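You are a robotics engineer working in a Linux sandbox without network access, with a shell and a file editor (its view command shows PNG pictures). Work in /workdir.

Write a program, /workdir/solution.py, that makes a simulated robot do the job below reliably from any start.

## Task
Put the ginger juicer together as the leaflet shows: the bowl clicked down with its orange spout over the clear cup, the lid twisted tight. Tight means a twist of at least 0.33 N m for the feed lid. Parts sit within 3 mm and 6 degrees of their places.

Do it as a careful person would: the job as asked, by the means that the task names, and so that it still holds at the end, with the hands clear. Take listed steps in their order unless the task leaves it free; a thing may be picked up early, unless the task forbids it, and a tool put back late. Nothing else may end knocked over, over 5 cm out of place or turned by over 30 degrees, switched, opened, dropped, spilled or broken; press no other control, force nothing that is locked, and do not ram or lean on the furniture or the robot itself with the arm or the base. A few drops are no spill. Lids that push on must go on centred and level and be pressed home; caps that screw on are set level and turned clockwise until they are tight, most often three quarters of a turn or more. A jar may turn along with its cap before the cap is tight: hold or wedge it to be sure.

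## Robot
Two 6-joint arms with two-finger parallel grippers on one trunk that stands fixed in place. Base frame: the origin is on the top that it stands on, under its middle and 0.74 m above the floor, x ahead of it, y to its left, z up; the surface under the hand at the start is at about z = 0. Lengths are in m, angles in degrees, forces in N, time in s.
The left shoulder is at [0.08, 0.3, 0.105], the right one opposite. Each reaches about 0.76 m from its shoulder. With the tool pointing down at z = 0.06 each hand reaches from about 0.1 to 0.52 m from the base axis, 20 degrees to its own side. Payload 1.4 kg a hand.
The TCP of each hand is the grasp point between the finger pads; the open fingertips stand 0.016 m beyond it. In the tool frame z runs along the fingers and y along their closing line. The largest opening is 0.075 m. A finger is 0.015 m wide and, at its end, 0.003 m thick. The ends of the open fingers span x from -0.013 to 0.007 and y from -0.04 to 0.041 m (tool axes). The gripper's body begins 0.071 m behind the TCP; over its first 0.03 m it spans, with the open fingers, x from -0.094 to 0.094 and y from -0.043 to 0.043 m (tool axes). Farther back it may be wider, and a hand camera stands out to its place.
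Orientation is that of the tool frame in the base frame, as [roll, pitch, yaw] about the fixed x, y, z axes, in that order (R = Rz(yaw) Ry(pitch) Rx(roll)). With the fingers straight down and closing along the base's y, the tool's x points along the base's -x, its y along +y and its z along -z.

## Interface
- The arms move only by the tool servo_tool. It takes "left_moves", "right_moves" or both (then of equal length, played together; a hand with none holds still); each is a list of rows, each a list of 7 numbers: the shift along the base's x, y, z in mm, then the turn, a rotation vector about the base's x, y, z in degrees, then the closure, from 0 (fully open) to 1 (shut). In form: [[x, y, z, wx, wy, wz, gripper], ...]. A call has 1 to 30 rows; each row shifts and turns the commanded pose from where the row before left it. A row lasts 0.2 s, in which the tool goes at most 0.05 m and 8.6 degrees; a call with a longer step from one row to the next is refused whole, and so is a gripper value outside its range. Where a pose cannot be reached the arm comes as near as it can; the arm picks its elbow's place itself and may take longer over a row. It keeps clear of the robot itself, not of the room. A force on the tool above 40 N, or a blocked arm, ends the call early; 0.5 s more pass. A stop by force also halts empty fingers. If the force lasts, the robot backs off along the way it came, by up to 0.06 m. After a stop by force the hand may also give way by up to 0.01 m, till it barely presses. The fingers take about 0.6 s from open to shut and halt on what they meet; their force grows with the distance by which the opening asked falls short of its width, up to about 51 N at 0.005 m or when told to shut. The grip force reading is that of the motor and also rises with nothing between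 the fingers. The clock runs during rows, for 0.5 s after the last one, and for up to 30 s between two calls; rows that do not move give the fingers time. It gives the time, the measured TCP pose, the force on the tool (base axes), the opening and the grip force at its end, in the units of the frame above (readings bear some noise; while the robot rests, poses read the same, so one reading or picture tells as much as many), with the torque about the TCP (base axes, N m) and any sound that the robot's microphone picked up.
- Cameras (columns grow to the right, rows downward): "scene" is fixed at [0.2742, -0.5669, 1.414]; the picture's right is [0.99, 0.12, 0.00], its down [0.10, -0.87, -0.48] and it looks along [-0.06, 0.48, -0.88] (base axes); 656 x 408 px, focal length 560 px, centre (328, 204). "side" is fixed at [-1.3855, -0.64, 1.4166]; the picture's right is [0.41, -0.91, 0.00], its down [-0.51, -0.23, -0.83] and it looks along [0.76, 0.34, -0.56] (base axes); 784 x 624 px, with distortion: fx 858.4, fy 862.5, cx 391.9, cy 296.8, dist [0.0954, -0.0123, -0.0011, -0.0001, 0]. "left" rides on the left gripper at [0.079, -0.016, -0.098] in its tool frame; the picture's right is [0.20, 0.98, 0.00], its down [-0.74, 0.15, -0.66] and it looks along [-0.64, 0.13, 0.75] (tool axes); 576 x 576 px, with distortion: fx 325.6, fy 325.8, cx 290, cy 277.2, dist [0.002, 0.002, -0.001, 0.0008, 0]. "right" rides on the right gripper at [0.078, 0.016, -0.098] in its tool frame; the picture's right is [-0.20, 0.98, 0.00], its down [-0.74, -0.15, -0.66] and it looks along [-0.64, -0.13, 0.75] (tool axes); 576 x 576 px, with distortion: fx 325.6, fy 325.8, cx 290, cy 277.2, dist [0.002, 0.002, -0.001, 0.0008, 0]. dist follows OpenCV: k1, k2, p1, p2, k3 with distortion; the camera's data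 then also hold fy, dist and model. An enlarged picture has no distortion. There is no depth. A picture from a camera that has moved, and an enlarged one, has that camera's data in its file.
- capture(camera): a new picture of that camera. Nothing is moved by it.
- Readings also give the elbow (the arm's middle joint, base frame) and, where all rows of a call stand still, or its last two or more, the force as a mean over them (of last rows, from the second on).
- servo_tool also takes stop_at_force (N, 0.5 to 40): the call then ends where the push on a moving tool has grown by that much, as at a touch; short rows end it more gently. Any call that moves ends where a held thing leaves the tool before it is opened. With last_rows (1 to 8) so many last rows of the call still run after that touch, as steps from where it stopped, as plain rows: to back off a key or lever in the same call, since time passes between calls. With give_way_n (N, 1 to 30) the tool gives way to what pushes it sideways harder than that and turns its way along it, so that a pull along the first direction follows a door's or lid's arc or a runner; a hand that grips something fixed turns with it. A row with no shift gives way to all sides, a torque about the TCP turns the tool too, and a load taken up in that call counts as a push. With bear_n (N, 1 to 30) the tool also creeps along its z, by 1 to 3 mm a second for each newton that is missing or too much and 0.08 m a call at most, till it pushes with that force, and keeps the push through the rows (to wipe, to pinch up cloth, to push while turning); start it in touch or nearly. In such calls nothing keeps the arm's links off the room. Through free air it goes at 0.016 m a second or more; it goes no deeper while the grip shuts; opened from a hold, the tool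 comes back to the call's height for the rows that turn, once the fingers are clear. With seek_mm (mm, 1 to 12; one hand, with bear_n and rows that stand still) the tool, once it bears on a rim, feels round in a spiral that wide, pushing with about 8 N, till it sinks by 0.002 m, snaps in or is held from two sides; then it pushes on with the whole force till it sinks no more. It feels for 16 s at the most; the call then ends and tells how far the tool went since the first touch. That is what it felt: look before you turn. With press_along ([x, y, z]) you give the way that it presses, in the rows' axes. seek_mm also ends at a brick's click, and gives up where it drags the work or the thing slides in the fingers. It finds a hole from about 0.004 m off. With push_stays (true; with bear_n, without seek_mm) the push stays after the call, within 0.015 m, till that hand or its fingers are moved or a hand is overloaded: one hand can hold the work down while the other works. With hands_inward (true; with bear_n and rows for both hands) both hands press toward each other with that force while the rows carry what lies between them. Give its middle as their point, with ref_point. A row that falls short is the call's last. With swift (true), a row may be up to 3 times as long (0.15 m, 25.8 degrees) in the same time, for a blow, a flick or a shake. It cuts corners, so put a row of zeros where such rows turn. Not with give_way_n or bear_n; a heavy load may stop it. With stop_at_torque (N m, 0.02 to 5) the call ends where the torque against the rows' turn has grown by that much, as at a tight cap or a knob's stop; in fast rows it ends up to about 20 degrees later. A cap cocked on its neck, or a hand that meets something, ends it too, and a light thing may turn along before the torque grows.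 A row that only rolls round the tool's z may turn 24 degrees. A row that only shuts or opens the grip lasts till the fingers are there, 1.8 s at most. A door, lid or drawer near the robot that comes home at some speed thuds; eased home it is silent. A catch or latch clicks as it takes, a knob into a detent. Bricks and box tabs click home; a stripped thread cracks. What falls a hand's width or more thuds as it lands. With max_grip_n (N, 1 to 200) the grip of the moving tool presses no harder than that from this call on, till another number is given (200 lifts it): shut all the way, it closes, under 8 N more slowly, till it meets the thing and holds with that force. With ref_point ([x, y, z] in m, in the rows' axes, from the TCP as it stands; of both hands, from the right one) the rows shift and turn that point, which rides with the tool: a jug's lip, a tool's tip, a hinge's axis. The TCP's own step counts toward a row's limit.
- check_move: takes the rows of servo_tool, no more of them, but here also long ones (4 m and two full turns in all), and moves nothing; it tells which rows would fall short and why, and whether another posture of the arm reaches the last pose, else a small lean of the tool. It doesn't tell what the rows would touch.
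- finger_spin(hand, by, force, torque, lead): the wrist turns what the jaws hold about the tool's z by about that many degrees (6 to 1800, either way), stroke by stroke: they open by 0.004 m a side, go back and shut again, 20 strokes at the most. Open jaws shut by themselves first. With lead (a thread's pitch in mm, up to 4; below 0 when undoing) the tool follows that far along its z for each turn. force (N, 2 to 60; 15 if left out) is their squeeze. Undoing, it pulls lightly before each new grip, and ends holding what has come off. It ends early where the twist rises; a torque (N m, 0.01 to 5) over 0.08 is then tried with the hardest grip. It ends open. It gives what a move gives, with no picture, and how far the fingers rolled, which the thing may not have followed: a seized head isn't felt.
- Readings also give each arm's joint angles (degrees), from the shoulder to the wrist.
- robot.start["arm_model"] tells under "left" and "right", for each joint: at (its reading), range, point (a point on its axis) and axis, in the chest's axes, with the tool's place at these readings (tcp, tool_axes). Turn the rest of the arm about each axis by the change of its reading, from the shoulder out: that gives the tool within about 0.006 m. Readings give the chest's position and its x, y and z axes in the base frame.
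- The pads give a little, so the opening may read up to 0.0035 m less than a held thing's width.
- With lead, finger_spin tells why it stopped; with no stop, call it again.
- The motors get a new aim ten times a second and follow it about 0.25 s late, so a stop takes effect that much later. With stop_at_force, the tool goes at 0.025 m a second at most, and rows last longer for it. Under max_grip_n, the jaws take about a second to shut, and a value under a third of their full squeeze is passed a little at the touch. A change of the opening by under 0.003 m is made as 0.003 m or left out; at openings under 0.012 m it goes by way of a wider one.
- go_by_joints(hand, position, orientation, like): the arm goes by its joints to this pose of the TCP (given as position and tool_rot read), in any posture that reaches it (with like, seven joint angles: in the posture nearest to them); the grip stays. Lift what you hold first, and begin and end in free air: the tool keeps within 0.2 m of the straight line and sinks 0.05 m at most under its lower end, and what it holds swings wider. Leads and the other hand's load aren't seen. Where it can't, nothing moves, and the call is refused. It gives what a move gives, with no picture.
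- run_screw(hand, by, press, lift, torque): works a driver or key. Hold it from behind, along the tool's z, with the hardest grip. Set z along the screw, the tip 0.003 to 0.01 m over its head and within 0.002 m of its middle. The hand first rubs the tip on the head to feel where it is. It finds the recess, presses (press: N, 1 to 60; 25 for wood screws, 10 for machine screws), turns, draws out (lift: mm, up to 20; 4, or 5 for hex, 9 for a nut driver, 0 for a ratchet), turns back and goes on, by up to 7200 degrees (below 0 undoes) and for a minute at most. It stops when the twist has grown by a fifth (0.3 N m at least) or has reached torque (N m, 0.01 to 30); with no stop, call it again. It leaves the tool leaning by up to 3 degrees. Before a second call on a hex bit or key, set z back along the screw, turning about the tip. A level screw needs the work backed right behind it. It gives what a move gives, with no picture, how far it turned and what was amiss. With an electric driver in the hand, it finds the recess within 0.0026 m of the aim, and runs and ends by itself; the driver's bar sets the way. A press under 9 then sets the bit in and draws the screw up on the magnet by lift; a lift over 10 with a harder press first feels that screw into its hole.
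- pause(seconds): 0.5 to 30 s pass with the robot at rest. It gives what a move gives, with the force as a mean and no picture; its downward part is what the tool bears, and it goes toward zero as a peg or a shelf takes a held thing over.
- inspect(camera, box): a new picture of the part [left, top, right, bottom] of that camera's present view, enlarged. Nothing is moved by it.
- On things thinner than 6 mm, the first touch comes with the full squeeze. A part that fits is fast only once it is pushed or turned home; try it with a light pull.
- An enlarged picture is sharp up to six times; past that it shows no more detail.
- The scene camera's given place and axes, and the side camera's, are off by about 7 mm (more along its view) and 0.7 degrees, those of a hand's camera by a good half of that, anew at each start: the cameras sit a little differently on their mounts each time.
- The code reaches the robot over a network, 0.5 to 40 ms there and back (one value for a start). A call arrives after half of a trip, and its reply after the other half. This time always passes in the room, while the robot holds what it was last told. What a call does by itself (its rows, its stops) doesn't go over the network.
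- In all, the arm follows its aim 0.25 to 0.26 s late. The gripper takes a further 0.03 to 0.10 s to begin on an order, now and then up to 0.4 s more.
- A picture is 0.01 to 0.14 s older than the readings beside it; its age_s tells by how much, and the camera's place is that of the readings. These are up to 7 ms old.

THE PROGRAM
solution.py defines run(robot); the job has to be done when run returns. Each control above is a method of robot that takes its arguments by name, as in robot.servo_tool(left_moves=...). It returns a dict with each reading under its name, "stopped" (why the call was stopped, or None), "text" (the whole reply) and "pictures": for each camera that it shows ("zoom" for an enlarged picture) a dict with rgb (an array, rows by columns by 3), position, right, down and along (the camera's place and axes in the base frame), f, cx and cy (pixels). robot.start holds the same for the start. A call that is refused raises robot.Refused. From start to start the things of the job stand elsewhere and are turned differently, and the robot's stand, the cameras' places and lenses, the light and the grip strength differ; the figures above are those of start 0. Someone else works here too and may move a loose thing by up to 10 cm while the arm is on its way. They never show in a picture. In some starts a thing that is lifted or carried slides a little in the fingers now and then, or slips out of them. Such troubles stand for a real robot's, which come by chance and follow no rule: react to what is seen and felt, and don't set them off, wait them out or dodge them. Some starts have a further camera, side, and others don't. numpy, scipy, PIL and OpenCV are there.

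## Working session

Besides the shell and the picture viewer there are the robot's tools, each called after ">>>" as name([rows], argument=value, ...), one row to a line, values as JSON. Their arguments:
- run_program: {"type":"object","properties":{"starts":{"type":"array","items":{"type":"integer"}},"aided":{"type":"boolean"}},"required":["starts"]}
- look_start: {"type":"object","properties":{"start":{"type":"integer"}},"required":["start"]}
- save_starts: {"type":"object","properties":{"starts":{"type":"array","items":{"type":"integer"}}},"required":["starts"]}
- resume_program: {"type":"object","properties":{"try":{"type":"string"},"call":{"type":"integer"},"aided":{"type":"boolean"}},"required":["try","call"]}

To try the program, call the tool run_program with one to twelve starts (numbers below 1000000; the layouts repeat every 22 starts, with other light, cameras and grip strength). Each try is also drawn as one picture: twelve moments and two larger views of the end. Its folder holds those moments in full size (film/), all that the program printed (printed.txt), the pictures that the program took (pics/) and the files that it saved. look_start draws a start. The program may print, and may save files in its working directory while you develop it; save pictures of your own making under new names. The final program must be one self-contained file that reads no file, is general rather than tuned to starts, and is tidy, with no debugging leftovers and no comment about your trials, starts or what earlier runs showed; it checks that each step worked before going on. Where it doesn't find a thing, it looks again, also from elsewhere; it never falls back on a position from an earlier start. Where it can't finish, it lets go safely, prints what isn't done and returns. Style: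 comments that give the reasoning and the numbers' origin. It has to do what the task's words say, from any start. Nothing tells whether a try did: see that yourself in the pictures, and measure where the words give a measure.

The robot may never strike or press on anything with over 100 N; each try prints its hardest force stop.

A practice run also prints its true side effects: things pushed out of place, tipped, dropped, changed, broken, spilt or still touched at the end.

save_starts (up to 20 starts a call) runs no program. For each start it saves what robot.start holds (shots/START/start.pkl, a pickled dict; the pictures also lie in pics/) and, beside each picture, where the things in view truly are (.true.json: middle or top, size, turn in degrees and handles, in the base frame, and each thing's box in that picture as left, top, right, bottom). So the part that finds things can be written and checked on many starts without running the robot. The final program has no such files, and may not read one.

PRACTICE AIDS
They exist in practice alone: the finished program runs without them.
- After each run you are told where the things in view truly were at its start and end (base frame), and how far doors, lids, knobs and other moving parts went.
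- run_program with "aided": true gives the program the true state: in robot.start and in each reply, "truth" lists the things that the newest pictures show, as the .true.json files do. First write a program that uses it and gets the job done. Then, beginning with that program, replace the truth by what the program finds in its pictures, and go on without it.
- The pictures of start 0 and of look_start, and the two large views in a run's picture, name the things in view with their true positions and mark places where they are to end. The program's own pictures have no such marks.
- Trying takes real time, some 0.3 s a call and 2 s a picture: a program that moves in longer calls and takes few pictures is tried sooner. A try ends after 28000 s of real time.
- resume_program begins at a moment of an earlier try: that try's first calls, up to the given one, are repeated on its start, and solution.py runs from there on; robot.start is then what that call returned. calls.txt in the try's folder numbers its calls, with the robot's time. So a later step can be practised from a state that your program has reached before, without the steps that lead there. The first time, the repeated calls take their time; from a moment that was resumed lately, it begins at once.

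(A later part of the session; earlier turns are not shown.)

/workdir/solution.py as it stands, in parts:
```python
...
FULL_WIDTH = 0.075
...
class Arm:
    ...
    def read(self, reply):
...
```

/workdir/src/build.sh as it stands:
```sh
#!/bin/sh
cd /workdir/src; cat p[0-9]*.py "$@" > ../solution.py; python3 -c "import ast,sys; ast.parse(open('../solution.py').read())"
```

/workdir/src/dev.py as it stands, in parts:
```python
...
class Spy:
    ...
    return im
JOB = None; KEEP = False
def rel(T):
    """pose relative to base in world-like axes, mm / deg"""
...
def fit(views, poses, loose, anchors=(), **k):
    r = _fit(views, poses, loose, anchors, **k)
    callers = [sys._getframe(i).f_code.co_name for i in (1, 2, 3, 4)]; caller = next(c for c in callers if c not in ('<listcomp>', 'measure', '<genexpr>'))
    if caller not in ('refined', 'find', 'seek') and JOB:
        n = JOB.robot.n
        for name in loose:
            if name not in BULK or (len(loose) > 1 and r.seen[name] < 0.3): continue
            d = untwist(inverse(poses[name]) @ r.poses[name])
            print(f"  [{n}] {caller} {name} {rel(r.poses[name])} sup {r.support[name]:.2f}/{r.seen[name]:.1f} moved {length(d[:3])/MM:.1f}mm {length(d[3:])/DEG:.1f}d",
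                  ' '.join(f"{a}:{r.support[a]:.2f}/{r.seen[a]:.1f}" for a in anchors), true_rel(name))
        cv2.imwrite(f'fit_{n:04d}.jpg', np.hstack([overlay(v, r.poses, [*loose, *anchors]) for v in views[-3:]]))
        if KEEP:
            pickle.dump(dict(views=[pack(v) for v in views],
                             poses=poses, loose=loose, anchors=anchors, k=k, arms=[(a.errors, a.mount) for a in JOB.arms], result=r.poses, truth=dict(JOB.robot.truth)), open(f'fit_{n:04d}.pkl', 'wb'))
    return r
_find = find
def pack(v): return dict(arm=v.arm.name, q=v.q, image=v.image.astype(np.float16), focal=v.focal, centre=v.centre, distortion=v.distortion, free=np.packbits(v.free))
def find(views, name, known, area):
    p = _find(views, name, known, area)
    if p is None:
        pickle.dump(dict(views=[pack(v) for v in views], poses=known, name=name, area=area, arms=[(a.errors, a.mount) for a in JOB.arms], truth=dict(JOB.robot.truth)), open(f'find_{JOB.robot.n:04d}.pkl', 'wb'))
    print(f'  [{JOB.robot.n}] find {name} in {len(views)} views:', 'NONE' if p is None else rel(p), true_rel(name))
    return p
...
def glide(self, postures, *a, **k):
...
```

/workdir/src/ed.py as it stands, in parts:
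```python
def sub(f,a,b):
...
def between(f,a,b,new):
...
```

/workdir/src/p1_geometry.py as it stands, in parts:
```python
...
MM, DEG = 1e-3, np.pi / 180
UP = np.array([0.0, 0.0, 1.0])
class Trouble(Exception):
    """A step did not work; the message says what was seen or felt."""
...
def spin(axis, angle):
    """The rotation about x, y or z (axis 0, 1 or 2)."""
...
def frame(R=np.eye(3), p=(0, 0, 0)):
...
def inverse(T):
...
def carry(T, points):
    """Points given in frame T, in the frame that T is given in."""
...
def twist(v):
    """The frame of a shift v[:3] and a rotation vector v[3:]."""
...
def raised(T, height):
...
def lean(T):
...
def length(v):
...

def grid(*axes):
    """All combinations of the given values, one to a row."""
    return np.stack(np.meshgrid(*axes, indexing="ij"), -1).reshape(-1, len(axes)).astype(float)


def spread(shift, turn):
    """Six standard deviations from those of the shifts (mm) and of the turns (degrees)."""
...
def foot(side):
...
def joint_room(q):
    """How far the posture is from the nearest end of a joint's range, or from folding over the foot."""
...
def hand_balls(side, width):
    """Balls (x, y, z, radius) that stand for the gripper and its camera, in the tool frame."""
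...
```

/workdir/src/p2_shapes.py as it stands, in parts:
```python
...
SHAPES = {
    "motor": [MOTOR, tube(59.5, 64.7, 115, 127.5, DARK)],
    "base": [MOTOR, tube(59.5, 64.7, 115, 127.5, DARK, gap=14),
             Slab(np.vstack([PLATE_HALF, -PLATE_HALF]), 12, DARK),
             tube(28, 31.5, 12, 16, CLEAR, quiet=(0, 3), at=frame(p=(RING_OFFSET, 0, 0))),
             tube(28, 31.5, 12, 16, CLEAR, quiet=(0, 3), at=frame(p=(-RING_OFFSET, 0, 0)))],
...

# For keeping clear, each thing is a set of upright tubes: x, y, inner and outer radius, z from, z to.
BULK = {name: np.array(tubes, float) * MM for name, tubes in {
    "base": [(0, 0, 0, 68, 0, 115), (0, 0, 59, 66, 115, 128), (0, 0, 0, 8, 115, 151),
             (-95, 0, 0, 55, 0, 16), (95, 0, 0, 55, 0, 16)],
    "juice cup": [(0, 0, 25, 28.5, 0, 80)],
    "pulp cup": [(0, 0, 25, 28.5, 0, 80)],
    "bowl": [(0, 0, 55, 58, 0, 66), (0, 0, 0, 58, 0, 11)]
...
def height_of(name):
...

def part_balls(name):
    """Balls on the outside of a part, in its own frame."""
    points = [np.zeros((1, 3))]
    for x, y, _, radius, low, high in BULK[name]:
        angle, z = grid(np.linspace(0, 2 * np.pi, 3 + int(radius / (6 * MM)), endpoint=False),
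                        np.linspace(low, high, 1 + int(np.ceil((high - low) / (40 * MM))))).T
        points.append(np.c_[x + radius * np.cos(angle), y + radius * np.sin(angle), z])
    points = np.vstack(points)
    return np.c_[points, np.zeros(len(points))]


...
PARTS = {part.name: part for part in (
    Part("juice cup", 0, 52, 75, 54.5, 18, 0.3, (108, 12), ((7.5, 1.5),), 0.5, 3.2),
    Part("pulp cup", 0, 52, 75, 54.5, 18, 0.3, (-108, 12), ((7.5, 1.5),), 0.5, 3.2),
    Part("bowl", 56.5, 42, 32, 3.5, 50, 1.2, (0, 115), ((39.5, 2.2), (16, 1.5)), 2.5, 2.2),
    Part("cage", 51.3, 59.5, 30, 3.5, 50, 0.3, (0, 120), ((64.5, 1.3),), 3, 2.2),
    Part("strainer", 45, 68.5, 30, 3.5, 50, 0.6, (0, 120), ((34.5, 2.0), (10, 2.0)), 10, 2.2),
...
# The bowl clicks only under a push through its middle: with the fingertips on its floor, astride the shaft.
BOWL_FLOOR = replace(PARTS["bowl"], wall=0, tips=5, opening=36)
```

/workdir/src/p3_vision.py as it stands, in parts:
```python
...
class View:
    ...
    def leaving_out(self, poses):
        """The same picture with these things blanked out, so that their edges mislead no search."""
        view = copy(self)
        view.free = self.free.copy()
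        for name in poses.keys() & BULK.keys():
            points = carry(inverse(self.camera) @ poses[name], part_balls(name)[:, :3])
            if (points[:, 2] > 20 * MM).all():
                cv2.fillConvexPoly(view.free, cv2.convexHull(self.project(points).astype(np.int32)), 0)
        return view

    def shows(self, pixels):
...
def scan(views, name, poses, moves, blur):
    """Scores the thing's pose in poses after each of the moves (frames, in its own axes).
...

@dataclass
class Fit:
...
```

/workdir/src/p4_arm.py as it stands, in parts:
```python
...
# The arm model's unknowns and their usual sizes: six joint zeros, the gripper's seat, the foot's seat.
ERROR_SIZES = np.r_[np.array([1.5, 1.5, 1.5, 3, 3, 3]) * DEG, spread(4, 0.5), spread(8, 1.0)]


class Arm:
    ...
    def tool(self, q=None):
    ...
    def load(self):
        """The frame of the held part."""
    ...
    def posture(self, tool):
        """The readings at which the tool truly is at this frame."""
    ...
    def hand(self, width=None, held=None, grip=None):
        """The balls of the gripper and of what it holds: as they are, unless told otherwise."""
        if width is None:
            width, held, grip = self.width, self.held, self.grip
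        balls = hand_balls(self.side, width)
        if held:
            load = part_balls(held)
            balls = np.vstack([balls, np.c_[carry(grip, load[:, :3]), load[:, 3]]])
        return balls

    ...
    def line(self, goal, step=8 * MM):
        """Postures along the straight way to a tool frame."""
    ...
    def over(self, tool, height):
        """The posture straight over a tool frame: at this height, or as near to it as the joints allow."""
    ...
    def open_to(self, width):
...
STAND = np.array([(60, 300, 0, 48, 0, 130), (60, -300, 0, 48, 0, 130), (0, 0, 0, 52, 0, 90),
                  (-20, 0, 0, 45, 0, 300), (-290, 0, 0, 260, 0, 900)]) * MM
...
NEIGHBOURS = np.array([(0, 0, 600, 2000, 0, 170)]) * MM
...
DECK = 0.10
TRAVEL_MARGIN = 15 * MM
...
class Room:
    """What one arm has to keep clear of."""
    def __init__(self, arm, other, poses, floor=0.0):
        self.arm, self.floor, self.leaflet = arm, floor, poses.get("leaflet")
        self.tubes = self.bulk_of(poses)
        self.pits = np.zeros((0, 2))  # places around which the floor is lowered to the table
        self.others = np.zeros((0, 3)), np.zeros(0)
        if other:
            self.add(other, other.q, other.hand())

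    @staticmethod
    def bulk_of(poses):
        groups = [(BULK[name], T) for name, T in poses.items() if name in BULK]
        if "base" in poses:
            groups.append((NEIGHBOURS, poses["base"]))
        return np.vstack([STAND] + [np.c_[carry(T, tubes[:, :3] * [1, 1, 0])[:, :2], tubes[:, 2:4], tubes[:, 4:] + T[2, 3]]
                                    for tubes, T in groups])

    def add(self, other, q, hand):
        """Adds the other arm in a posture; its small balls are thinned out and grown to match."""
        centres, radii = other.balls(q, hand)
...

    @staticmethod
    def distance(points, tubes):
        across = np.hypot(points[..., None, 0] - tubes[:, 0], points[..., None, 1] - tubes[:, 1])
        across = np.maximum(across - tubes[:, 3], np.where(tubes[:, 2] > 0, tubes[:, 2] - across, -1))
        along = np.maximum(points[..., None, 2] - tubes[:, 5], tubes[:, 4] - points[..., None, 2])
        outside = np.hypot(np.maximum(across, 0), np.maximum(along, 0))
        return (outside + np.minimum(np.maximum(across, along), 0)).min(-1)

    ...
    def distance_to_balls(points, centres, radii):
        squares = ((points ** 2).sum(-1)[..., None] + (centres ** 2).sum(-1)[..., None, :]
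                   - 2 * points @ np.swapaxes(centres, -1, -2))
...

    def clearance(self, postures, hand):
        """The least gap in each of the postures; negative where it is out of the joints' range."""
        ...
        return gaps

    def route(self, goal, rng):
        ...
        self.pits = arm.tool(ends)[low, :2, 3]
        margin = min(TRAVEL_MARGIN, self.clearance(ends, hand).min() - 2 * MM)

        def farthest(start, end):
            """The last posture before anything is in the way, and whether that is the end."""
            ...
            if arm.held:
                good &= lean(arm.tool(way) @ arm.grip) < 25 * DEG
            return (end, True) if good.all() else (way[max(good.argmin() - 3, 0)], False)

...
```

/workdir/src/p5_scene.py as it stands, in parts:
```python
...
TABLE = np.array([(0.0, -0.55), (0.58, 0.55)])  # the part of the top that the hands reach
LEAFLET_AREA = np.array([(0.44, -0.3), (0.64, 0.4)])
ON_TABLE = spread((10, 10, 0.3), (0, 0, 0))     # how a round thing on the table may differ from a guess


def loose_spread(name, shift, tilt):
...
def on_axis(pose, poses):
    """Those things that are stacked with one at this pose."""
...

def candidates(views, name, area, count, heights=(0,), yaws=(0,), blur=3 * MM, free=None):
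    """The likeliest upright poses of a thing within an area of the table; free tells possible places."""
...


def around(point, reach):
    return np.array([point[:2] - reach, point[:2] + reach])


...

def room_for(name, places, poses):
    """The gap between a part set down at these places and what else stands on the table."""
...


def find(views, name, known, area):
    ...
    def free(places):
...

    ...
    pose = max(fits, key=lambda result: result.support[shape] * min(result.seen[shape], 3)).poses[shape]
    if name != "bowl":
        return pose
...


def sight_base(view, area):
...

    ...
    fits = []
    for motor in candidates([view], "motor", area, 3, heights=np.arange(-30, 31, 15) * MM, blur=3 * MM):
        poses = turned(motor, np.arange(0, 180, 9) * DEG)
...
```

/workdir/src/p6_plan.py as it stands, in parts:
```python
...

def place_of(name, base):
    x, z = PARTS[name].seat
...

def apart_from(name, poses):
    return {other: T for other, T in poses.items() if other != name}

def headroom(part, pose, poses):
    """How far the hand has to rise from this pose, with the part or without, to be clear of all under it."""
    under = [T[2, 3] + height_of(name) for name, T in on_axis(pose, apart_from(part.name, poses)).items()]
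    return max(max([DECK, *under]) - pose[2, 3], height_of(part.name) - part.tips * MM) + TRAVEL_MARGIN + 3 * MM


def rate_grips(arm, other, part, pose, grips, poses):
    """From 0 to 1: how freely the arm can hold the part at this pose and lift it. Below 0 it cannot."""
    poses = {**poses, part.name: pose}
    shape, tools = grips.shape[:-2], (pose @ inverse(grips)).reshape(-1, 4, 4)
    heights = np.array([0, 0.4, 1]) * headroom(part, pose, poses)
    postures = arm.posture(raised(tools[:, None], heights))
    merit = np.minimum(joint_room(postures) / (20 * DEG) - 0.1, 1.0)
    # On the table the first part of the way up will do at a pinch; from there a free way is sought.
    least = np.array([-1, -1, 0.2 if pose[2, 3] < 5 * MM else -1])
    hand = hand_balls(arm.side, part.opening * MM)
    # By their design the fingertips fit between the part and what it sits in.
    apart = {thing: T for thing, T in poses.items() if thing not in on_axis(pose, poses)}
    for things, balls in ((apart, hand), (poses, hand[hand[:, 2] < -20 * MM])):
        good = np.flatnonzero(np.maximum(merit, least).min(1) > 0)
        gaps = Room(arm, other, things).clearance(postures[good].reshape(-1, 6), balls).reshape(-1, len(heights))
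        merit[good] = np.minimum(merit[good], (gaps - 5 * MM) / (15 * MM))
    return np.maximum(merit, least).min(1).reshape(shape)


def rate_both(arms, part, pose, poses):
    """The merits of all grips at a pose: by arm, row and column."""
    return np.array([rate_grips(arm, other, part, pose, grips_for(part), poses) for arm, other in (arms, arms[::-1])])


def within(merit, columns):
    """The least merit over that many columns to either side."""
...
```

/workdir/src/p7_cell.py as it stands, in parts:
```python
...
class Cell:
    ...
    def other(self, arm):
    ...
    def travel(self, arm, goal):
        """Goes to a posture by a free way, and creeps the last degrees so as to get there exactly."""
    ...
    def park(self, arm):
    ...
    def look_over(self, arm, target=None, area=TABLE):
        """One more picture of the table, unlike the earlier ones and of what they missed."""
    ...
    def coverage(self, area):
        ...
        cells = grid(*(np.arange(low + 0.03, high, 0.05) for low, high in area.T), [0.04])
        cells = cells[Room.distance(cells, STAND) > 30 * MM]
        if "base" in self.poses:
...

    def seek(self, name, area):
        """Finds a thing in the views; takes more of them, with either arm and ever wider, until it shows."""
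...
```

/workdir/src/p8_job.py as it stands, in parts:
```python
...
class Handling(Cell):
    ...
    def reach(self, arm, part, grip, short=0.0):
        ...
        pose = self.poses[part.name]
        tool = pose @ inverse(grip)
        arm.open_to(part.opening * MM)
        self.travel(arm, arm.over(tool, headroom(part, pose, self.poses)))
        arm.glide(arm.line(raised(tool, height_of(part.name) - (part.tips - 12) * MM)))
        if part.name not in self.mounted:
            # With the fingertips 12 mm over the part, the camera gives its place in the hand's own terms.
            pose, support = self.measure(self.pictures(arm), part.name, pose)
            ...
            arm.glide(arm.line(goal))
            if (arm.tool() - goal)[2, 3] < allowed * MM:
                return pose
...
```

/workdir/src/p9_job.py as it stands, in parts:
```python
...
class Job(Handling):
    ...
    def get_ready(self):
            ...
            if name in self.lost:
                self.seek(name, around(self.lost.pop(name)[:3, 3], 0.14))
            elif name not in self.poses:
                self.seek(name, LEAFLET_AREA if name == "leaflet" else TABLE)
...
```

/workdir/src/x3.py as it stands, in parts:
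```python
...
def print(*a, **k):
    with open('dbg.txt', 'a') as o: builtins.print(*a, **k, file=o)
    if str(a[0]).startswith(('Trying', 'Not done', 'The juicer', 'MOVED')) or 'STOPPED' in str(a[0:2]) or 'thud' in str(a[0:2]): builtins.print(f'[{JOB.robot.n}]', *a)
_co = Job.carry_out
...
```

```bash
cd /workdir/src; cat > /tmp/e.py <<'E'
from ed import *
sub('p2_shapes.py',"each thing is a set of upright tubes: x, y,","each thing is a set of tubes along its z: x, y,")
sub('p4_arm.py',"""            load = part_balls(held)
            balls = np.vstack([balls, np.c_[carry(grip, load[:, :3]), load[:, 3]]])
""","""            load = carry(grip, part_points(held))
            balls = np.vstack([balls, np.c_[load, np.full(len(load), SLIDE_MARGIN)]])
""")
sub('p4_arm.py',"""spread(4, 0.5), spread(8, 1.0)]
""","""spread(4, 0.5), spread(8, 1.0)]
SLIDE_MARGIN = 12 * MM  # a carried part may slide this far in the fingers between two looks at it
""")
between('p2_shapes.py',"def part_balls(name):","@dataclass",'''def part_points(name):
    """Points on the outside of a part, in its own frame."""
    points = [np.zeros((1, 3))]
    for x, y, _, radius, low, high in BULK[name]:
        angle, z = grid(np.linspace(0, 2 * np.pi, 3 + int(radius / (6 * MM)), endpoint=False),
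                        np.linspace(low, high, 1 + int(np.ceil((high - low) / (40 * MM))))).T
        points.append(np.c_[x + radius * np.cos(angle), y + radius * np.sin(angle), z])
    return np.vstack(points)


def lowest(name, pose):
    return carry(pose, part_points(name))[:, 2].min()


''')
sub('p3_vision.py',"part_balls(name)[:, :3]","part_points(name)")
sub('p8_job.py',"part_balls(name)[:, :3]","part_points(name)")
between('p4_arm.py',"    @staticmethod\n    def bulk_of","    def add(",'''    @staticmethod
    def bulk_of(poses):
        """All tubes, each as a point on its axis, that axis, and its radii and ends."""
        groups = [(STAND, np.eye(4))] + [(BULK[name], T) for name, T in poses.items() if name in BULK]
        if "base" in poses:
            groups.append((NEIGHBOURS, poses["base"]))
        return np.vstack([np.c_[carry(T, tubes[:, :3] * [1, 1, 0]), np.tile(T[:3, 2], (len(tubes), 1)), tubes[:, 2:]]
                          for tubes, T in groups])

''')
between('p4_arm.py',"        across = np.hypot(points","        outside = np.hypot",'''        origins, axes, (inner, outer, low, high) = tubes[:, :3], tubes[:, 3:6], tubes[:, 6:].T
        z = points @ axes.T - (origins * axes).sum(1)
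        radius = np.sqrt(np.maximum(squared_distances(points, origins) - z * z, 0))
        across = np.maximum(radius - outer, np.where(inner > 0, inner - radius, -1))
        along = np.maximum(z - high, low - z)
''')
between('p4_arm.py',"        squares = ((points ** 2)","    def clearance(",'''        return (np.sqrt(squared_distances(points, centres)) - radii).min(-1, initial=1.0)

''')
sub('p1_geometry.py',"def grid(*axes):",'''def squared_distances(a, b):
    """From each of the points a to each of the points b."""
    return abs((a ** 2).sum(-1)[..., None] + (b ** 2).sum(-1)[..., None, :] - 2 * a @ np.swapaxes(b, -1, -2))


def grid(*axes):''')
sub('p4_arm.py',"""        def farthest(start, end):""","""        steepest = max(25 * DEG, lean(arm.load()) + 10 * DEG) if arm.held else None  # a part that lay is righted

        def farthest(start, end):""")
sub('p4_arm.py',"self.clearance(ends, hand).min() - 2 * MM)\n\n","self.clearance(ends, hand).min() - 2 * MM)\n")
sub('p4_arm.py',"arm.grip) < 25 * DEG","arm.grip) < steepest")
sub('p7_cell.py',"Room.distance(cells, STAND)","Room.distance(cells, Room.bulk_of({}))")

between('p5_scene.py',"def candidates(","def around(",'''def candidates(views, name, area, count, attitudes=UPRIGHT, heights=(0,), free=None):
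    """The likeliest poses of a thing within an area of the table; free tells possible places."""
    # Within a tile of 0.1 m the thing's outline hardly changes, so it is worked out once a tile.
    moves = frame(p=grid(*[np.arange(-0.05, 0.05, 4.8 * MM)] * 2, heights))
    tiles = np.ceil((area[1] - area[0]) / 0.1 - 1e-6).astype(int)
    found, scores = [], []
    for steps in grid(*(np.arange(n) - (n - 1) / 2 for n in tiles)):
        tile = frame(p=[*(area.mean(0) + 0.1 * steps), 0])
        possible = free((tile @ moves)[:, :3, 3]) if free else 1
        for attitude in attitudes:
            score = possible * scan(views, name, {name: tile @ attitude}, inverse(attitude) @ moves @ attitude, 3 * MM)
            best = np.argsort(-score)[:60]
            found.append(tile @ moves[best] @ attitude)
            scores.append(score[best])
    found, scores, kept = np.concatenate(found), np.concatenate(scores), []
    while len(kept) < count and scores.max() > 0:
        kept.append(found[scores.argmax()])
        scores[length(found[:, :2, 3] - kept[-1][:2, 3]) < 20 * MM] = 0
    return kept


def on_its_side(name):
    """The attitudes of a part that has tipped over: it rests so that its middle is lowest."""
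    radius, z = np.vstack([body.profile for body in SHAPES[name][:2]]).T
    angles, middle = np.arange(70, 96) * DEG, height_of(name) / 2
    heights = (np.outer(np.sin(angles), radius) - np.outer(np.cos(angles), z - middle)).max(1)
    lying = frame(spin(1, angles[heights.argmin()]), heights.min() * UP) @ frame(p=-middle * UP)
    return frame(spin(2, np.arange(0, 360, 15) * DEG)) @ lying


def over_its_place(views, name, shape, known):
    """The likeliest poses of a part that has fallen into its place, or has stuck on the way there."""
    middle = frame(p=height_of(name) / 2 * UP)
    shifts, leans = np.arange(-16, 17, 8) * MM, np.arange(-20, 21, 10) * DEG
    moves = middle @ twist(grid(shifts, shifts, [0], leans, leans, [0])) @ inverse(middle)
    poses = raised(place_of(name, known["base"]), np.arange(0, 71, 7) * MM)
    scores = np.array([scan(views, shape, {**known, shape: pose}, moves, 3 * MM) for pose in poses])
    return [poses[k] @ moves[scores[k].argmax()] for k in np.argsort(-scores.max(1))[:4]]


''')
between('p5_scene.py',"def room_for(","    if name != \"bowl\":",'''def room_at(points, poses):
    """The distance from the points to the nearest thing; a hollow one counts as full."""
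    tubes = Room.bulk_of(poses)
    tubes[:, 6] *= tubes[:, 6] > 0.1
    return Room.distance(points, tubes)


def room_for(name, places, poses):
    """The gap between a part set down at these places and what else stands on the table."""
    return room_at(places + 10 * MM * UP, poses) - BULK[name][:, 3].max()


def find(views, name, known, area, fallen=False):
    """Seeks a thing in the area, clear of the known ones; its pose or None.

    It stands upright on the table, unless it may have fallen.
    """
    def may_stand(places):
        return room_for(name, places, known) > -12 * MM

    def may_lie(places):
        return room_at(places + 35 * MM * UP, known) > 10 * MM

    def fits(guesses, loose, credit=1.0):
        for guess in guesses:
            result = fit(views, {**known, shape: guess}, {shape: loose}, camera_spread=spread(1.5, 0.3))
            support, seen = credit * result.support[shape], result.seen[shape]
            # In well seen things the support is 0.32 or more if they are true, 0.24 at most if they are false.
            if support > 0.29 and seen > 1.3:
                yield support * min(seen, 3) ** 0.5, result.poses[shape]

    shape = "round of the bowl" if name == "bowl" else name
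    blanked = [view.leaving_out(on_axis(known["base"], known)) for view in views]
    if name == "leaflet":
        guesses = candidates(blanked, shape, area, 5, frame(spin(2, np.arange(-8, 9, 2) * DEG)))
        found = list(fits(guesses, spread((15, 15, 1), (0, 0, 3))))
    else:
        guesses = candidates(blanked, shape, area, 12 if name == "juice cup" else 5, free=may_stand)
        found = [(merit, pose) for merit, pose in fits(guesses, ON_TABLE) if may_stand(pose[:3, 3])]
    if fallen:
        guesses = candidates(blanked, shape, area, 6, on_its_side(name), free=may_lie)
        # With more ways to move, a false fit gains a little more support.
        found += fits(guesses + over_its_place(views, name, shape, known), spread(10, (8, 8, 0)), credit=0.9)
    if not found:
        return None
    pose = max(found, key=lambda item: item[0])[1]
''')
sub('p5_scene.py',"heights=np.arange(-30, 31, 15) * MM, blur=3 * MM)","heights=np.arange(-30, 31, 15) * MM)")
sub('p5_scene.py',"may differ from a guess\n","may differ from a guess\nUPRIGHT = np.eye(4)[None]\n")
between('p6_plan.py',"def place_of(","def apart_from(","")
sub('p2_shapes.py','''wall=0, tips=5, opening=36)
''','''wall=0, tips=5, opening=36)


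def place_of(name, base):
    x, z = PARTS[name].seat
    return base @ frame(p=(x * MM, 0, z * MM))
''')
between('p6_plan.py',"def headroom(","def rate_both(",'''def headroom(part, pose, poses):
    """How far the hand has to rise from this pose, with the part or without, to be clear of all under it."""
    under = [T[2, 3] + height_of(name) for name, T in on_axis(pose, apart_from(part.name, poses)).items()]
    loaded = max([DECK, *under]) - lowest(part.name, pose) + SLIDE_MARGIN
    return max(loaded, height_of(part.name) - part.tips * MM) + TRAVEL_MARGIN + 3 * MM


def short_of(part, pose):
    """The pose, so far along its own axis that fingers placed for it are 12 mm short of the part."""
    return pose @ frame(p=(height_of(part.name) - (part.tips - 12) * MM) * UP)


def rate_grips(arm, other, part, pose, grips, poses):
    """From 0 to 1: how freely the arm can come to the part at this pose and lift it. Below 0 it cannot."""
    poses = {**poses, part.name: pose}
    stages = np.vstack([[short_of(part, pose)], raised(pose, np.array([0, 0.4, 1]) * headroom(part, pose, poses))])
    postures = arm.posture(stages @ inverse(grips).reshape(-1, 1, 4, 4))
    merit = np.minimum(joint_room(postures) / (20 * DEG) - 0.1, 1.0)
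    # On the table the first part of the way up will do at a pinch; from there a free way is sought.
    least = np.array([-1, -1, -1, 0.2 if lowest(part.name, pose) < 5 * MM else -1])
    hand = hand_balls(arm.side, part.opening * MM)
    # By their design the fingertips fit between the part and what it sits in.
    apart = {thing: T for thing, T in poses.items() if thing not in on_axis(pose, poses)}
    for things, balls in ((apart, hand), (poses, hand[hand[:, 2] < -20 * MM])):
        good = np.flatnonzero(np.maximum(merit, least).min(1) > 0)
        gaps = Room(arm, other, things).clearance(postures[good].reshape(-1, 6), balls).reshape(-1, len(stages))
        merit[good] = np.minimum(merit[good], (gaps - 5 * MM) / (15 * MM))
    return np.maximum(merit, least).min(1).reshape(grips.shape[:-2])


''')
between('p8_job.py',"        tool = pose @ inverse(grip)\n","        if part.name not in self.mounted:",'''        near = short_of(part, pose)
        arm.open_to(part.opening * MM)
        self.travel(arm, arm.over(near @ inverse(grip), headroom(part, pose, self.poses) - (near - pose)[2, 3]))
        arm.glide(arm.line(near @ inverse(grip)))
''')
sub('p8_job.py',"# With the fingertips 12 mm over the part, the camera gives its place in the hand's own terms.","# From so near, the camera gives the part's place in the hand's own terms.")
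sub('p8_job.py',"if (arm.tool() - goal)[2, 3] < allowed * MM:","if (arm.tool() - goal)[:3, 3] @ pose[:3, 2] < allowed * MM:")
between('p7_cell.py',"    def seek(",None,'''    def seek(self, name, area, fallen=False):
        """Finds a thing in the views; takes more of them, with either arm and ever wider, until it shows."""
        near, far = sorted(self.arms, key=lambda arm: length(foot(arm.side)[:2] - area.mean(0)))
        for attempt, arm in enumerate((near, far, near, far, near, far, None)):
            pose = find(self.views, name, self.poses, area, fallen) if len(self.views) > 2 else None
            if pose is not None:
                self.poses[name] = pose
                return
            if arm is None:
                raise Trouble(f"the {name} is not to be seen")
            if attempt == 2 and name in PARTS:
                area = TABLE
            self.park(self.other(arm))
            for _ in range(3):
                self.look_over(arm, area=area)
            if fallen and attempt:
                self.look_over(arm, place_of(name, self.poses["base"])[:3, 3])
''')
sub('p9_job.py',"""                self.seek(name, around(self.lost.pop(name)[:3, 3], 0.14))
""","""                self.seek(name, around(self.lost[name][:3, 3], 0.14), fallen=True)
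                del self.lost[name]
""")
sub('dev.py',"def find(views, name, known, area):\n    p = _find(views, name, known, area)\n    if p is None:","def find(views, name, known, area, fallen=False):\n    p = _find(views, name, known, area, fallen)\n    if p is None or fallen:")
sub('dev.py',"if caller not in ('refined', 'find', 'seek')","if caller not in ('refined', 'find', 'fits', 'seek')")
E
PYTHONPATH=. python3 /tmp/e.py && ./build.sh && (python3 t21.py ../runs/037_start67/survey.pkl & python3 dry.py 1 | cut -c1-60 ; wait)
```

```text
leaflet 22.0 [0. 0.] 270
lid 11.5 [ 0.014 -1.45 ] 306
cage 15.5 [-0.669  0.012] 306
strainer 11.1 [-0.206 -2.6  ] 306
pulp cup 6.3 [-0.406 -0.172] 306
bowl 16.9 [0.343 1.803] 306
pusher 8.2 [-0.923 -0.895] 306
auger 7.0 [-0.003 -0.232] 306
juice cup 13.9 [-0.707  0.515] 306
0 LEFT [] 13s juic r d0.42 e34 a94 s1.0 | pulp l d0.35 e25 a
1 LEFT [] 21s juic r d0.35 e27 a87 s1.0 | pulp l d0.37 e39 a
2 LEFT [] 15s juic r d0.35 e44 a86 s1.0 | pulp l d0.34 e41 a
3 LEFT [] 18s juic r d0.37 e22 a102 s1.0 | pulp l d0.34 e36 
4 LEFT [] 27s juic r d0.36 e22 a86 s1.0 | pulp l d0.33 e34 a
5 LEFT [] 20s juic r d0.34 e33 a99 s1.0 | pulp l d0.38 e23 a
6 LEFT [] 15s juic r d0.33 e34 a92 s1.0 | pulp l d0.33 e25 a
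7 LEFT [] 17s juic r d0.33 e27 a98 s1.0 | pulp l d0.38 e36 a
8 LEFT [] 15s juic r d0.36 e27 a82 s1.0 | pulp l d0.32 e40 a
9 LEFT [] 16s juic r d0.33 e43 a111 s1.0 | pulp l d0.36 e29 
10 LEFT [] 16s juic r d0.34 e42 a93 s1.0 | pulp l d0.36 e37 
11 LEFT [] 15s juic r d0.36 e24 a100 s1.0 | pulp l d0.31 e27
12 LEFT [] 14s juic r d0.31 e25 a94 s1.0 | pulp l d0.36 e42 
13 LEFT [] 27s juic r d0.35 e44 a90 s1.0 | pulp l d0.33 e40 
14 LEFT [] 15s juic r d0.34 e39 a122 s1.0 | pulp l d0.32 e35
15 LEFT [] 16s juic r d0.31 e28 a86 s1.0 | pulp l d0.35 e34 
16 LEFT [] 14s juic r d0.37 e35 a63 s1.0 | pulp l d0.32 e38 
17 LEFT [] 27s juic r d0.31 e26 a90 s1.0 | pulp l d0.32 e27 
18 LEFT [] 27s juic r d0.37 e37 a86 s1.0 | pulp l d0.31 e25 
19 LEFT [] 15s juic r d0.33 e38 a95 s1.0 | pulp l d0.37 e46 
```

```bash
cd /workdir/src; cat > x4.py <<'E'
# fault injection: parts are let slip at a random point of their carry
DROP_RATE = 0.6
PLAN = {}
_getattr = Spy.__getattr__
def spy_getattr(s, k):
    call = _getattr(s, k)
    if k != 'servo_tool': return call
    def servo(**kw):
        if not PLAN:
            rng = np.random.default_rng(int(abs(np.sum(s.start['left_position']) + 3 * np.sum(s.start['right_position'])) * 1e4) + s.n)
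            PLAN.update({n: rng.uniform(30, 620) if rng.random() < (DROP_RATE if n in ('bowl', 'cage', 'lid') else 1.3 * DROP_RATE) else 1e9 for n in PARTS})
        for a in JOB.arms:
            rows = np.array(kw.get(a.name + '_moves', []))
            if len(rows) and a.held and a.held not in JOB.mounted and a.closure == 1:
                steps = np.cumsum(length(rows[:, :3]))
                if PLAN[a.held] < steps[-1]:
                    k = int(np.argmax(steps > PLAN[a.held])); PLAN[a.held] = 1e9
                    rows = rows[:k + 3]; rows[k:, 6] = max(0, 1 - (a.width + 0.016) / FULL_WIDTH)
                    call(**{a.name + '_moves': rows.tolist()})
                    r = call(**{a.name + '_moves': [[0, 0, 0, 0, 0, 0, rows[-1, 6]]] * 4}); a.read(r); T = a.load()
                    r = dict(call(**{a.name + '_moves': [[0, 0, 0, 0, 0, 0, 1]] * 8}, max_grip_n=a.grip_force))
                    print(f'MOVED: let {a.held} slip at {rel(T)}, width now {r[a.name + "_width"]}')
                    r['stopped'] = 'injected slip'
                    return r
                PLAN[a.held] -= steps[-1]
        return call(**kw)
    return servo
Spy.__getattr__ = spy_getattr
E
cat > go.sh <<'E'
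#!/bin/sh
# usage: [X=x4.py] go.sh [run call]
cd /workdir/src; ./build.sh dev.py x3.py $X; if [ -n "$1" ]; then echo "STATE = '$(ls /workdir/runs/$1*/state_$2.pkl)'" >> ../solution.py; else echo "STATE = None" >> ../solution.py; fi; tail -1 ../solution.py
E
sed -i "s/        if KEEP:/        if KEEP and caller in ('watch', 'sits') and 'lid' in loose:/; s/KEEP = False/KEEP = True/" dev.py; sed -i "s/    print(f'  \[{JOB.robot.n}\] find {name} in/    print(('MOVED: ' if fallen else '') + f'  [{JOB.robot.n}] find {name} in/" dev.py; sed -i "s/ or 'STOPPED' in str(a\[0:2\]) or 'thud' in str(a\[0:2\])/ or 'STOPPED' in str(a[0:2])/" x3.py; X=x4.py ./go.sh
```

```text
STATE = None
```

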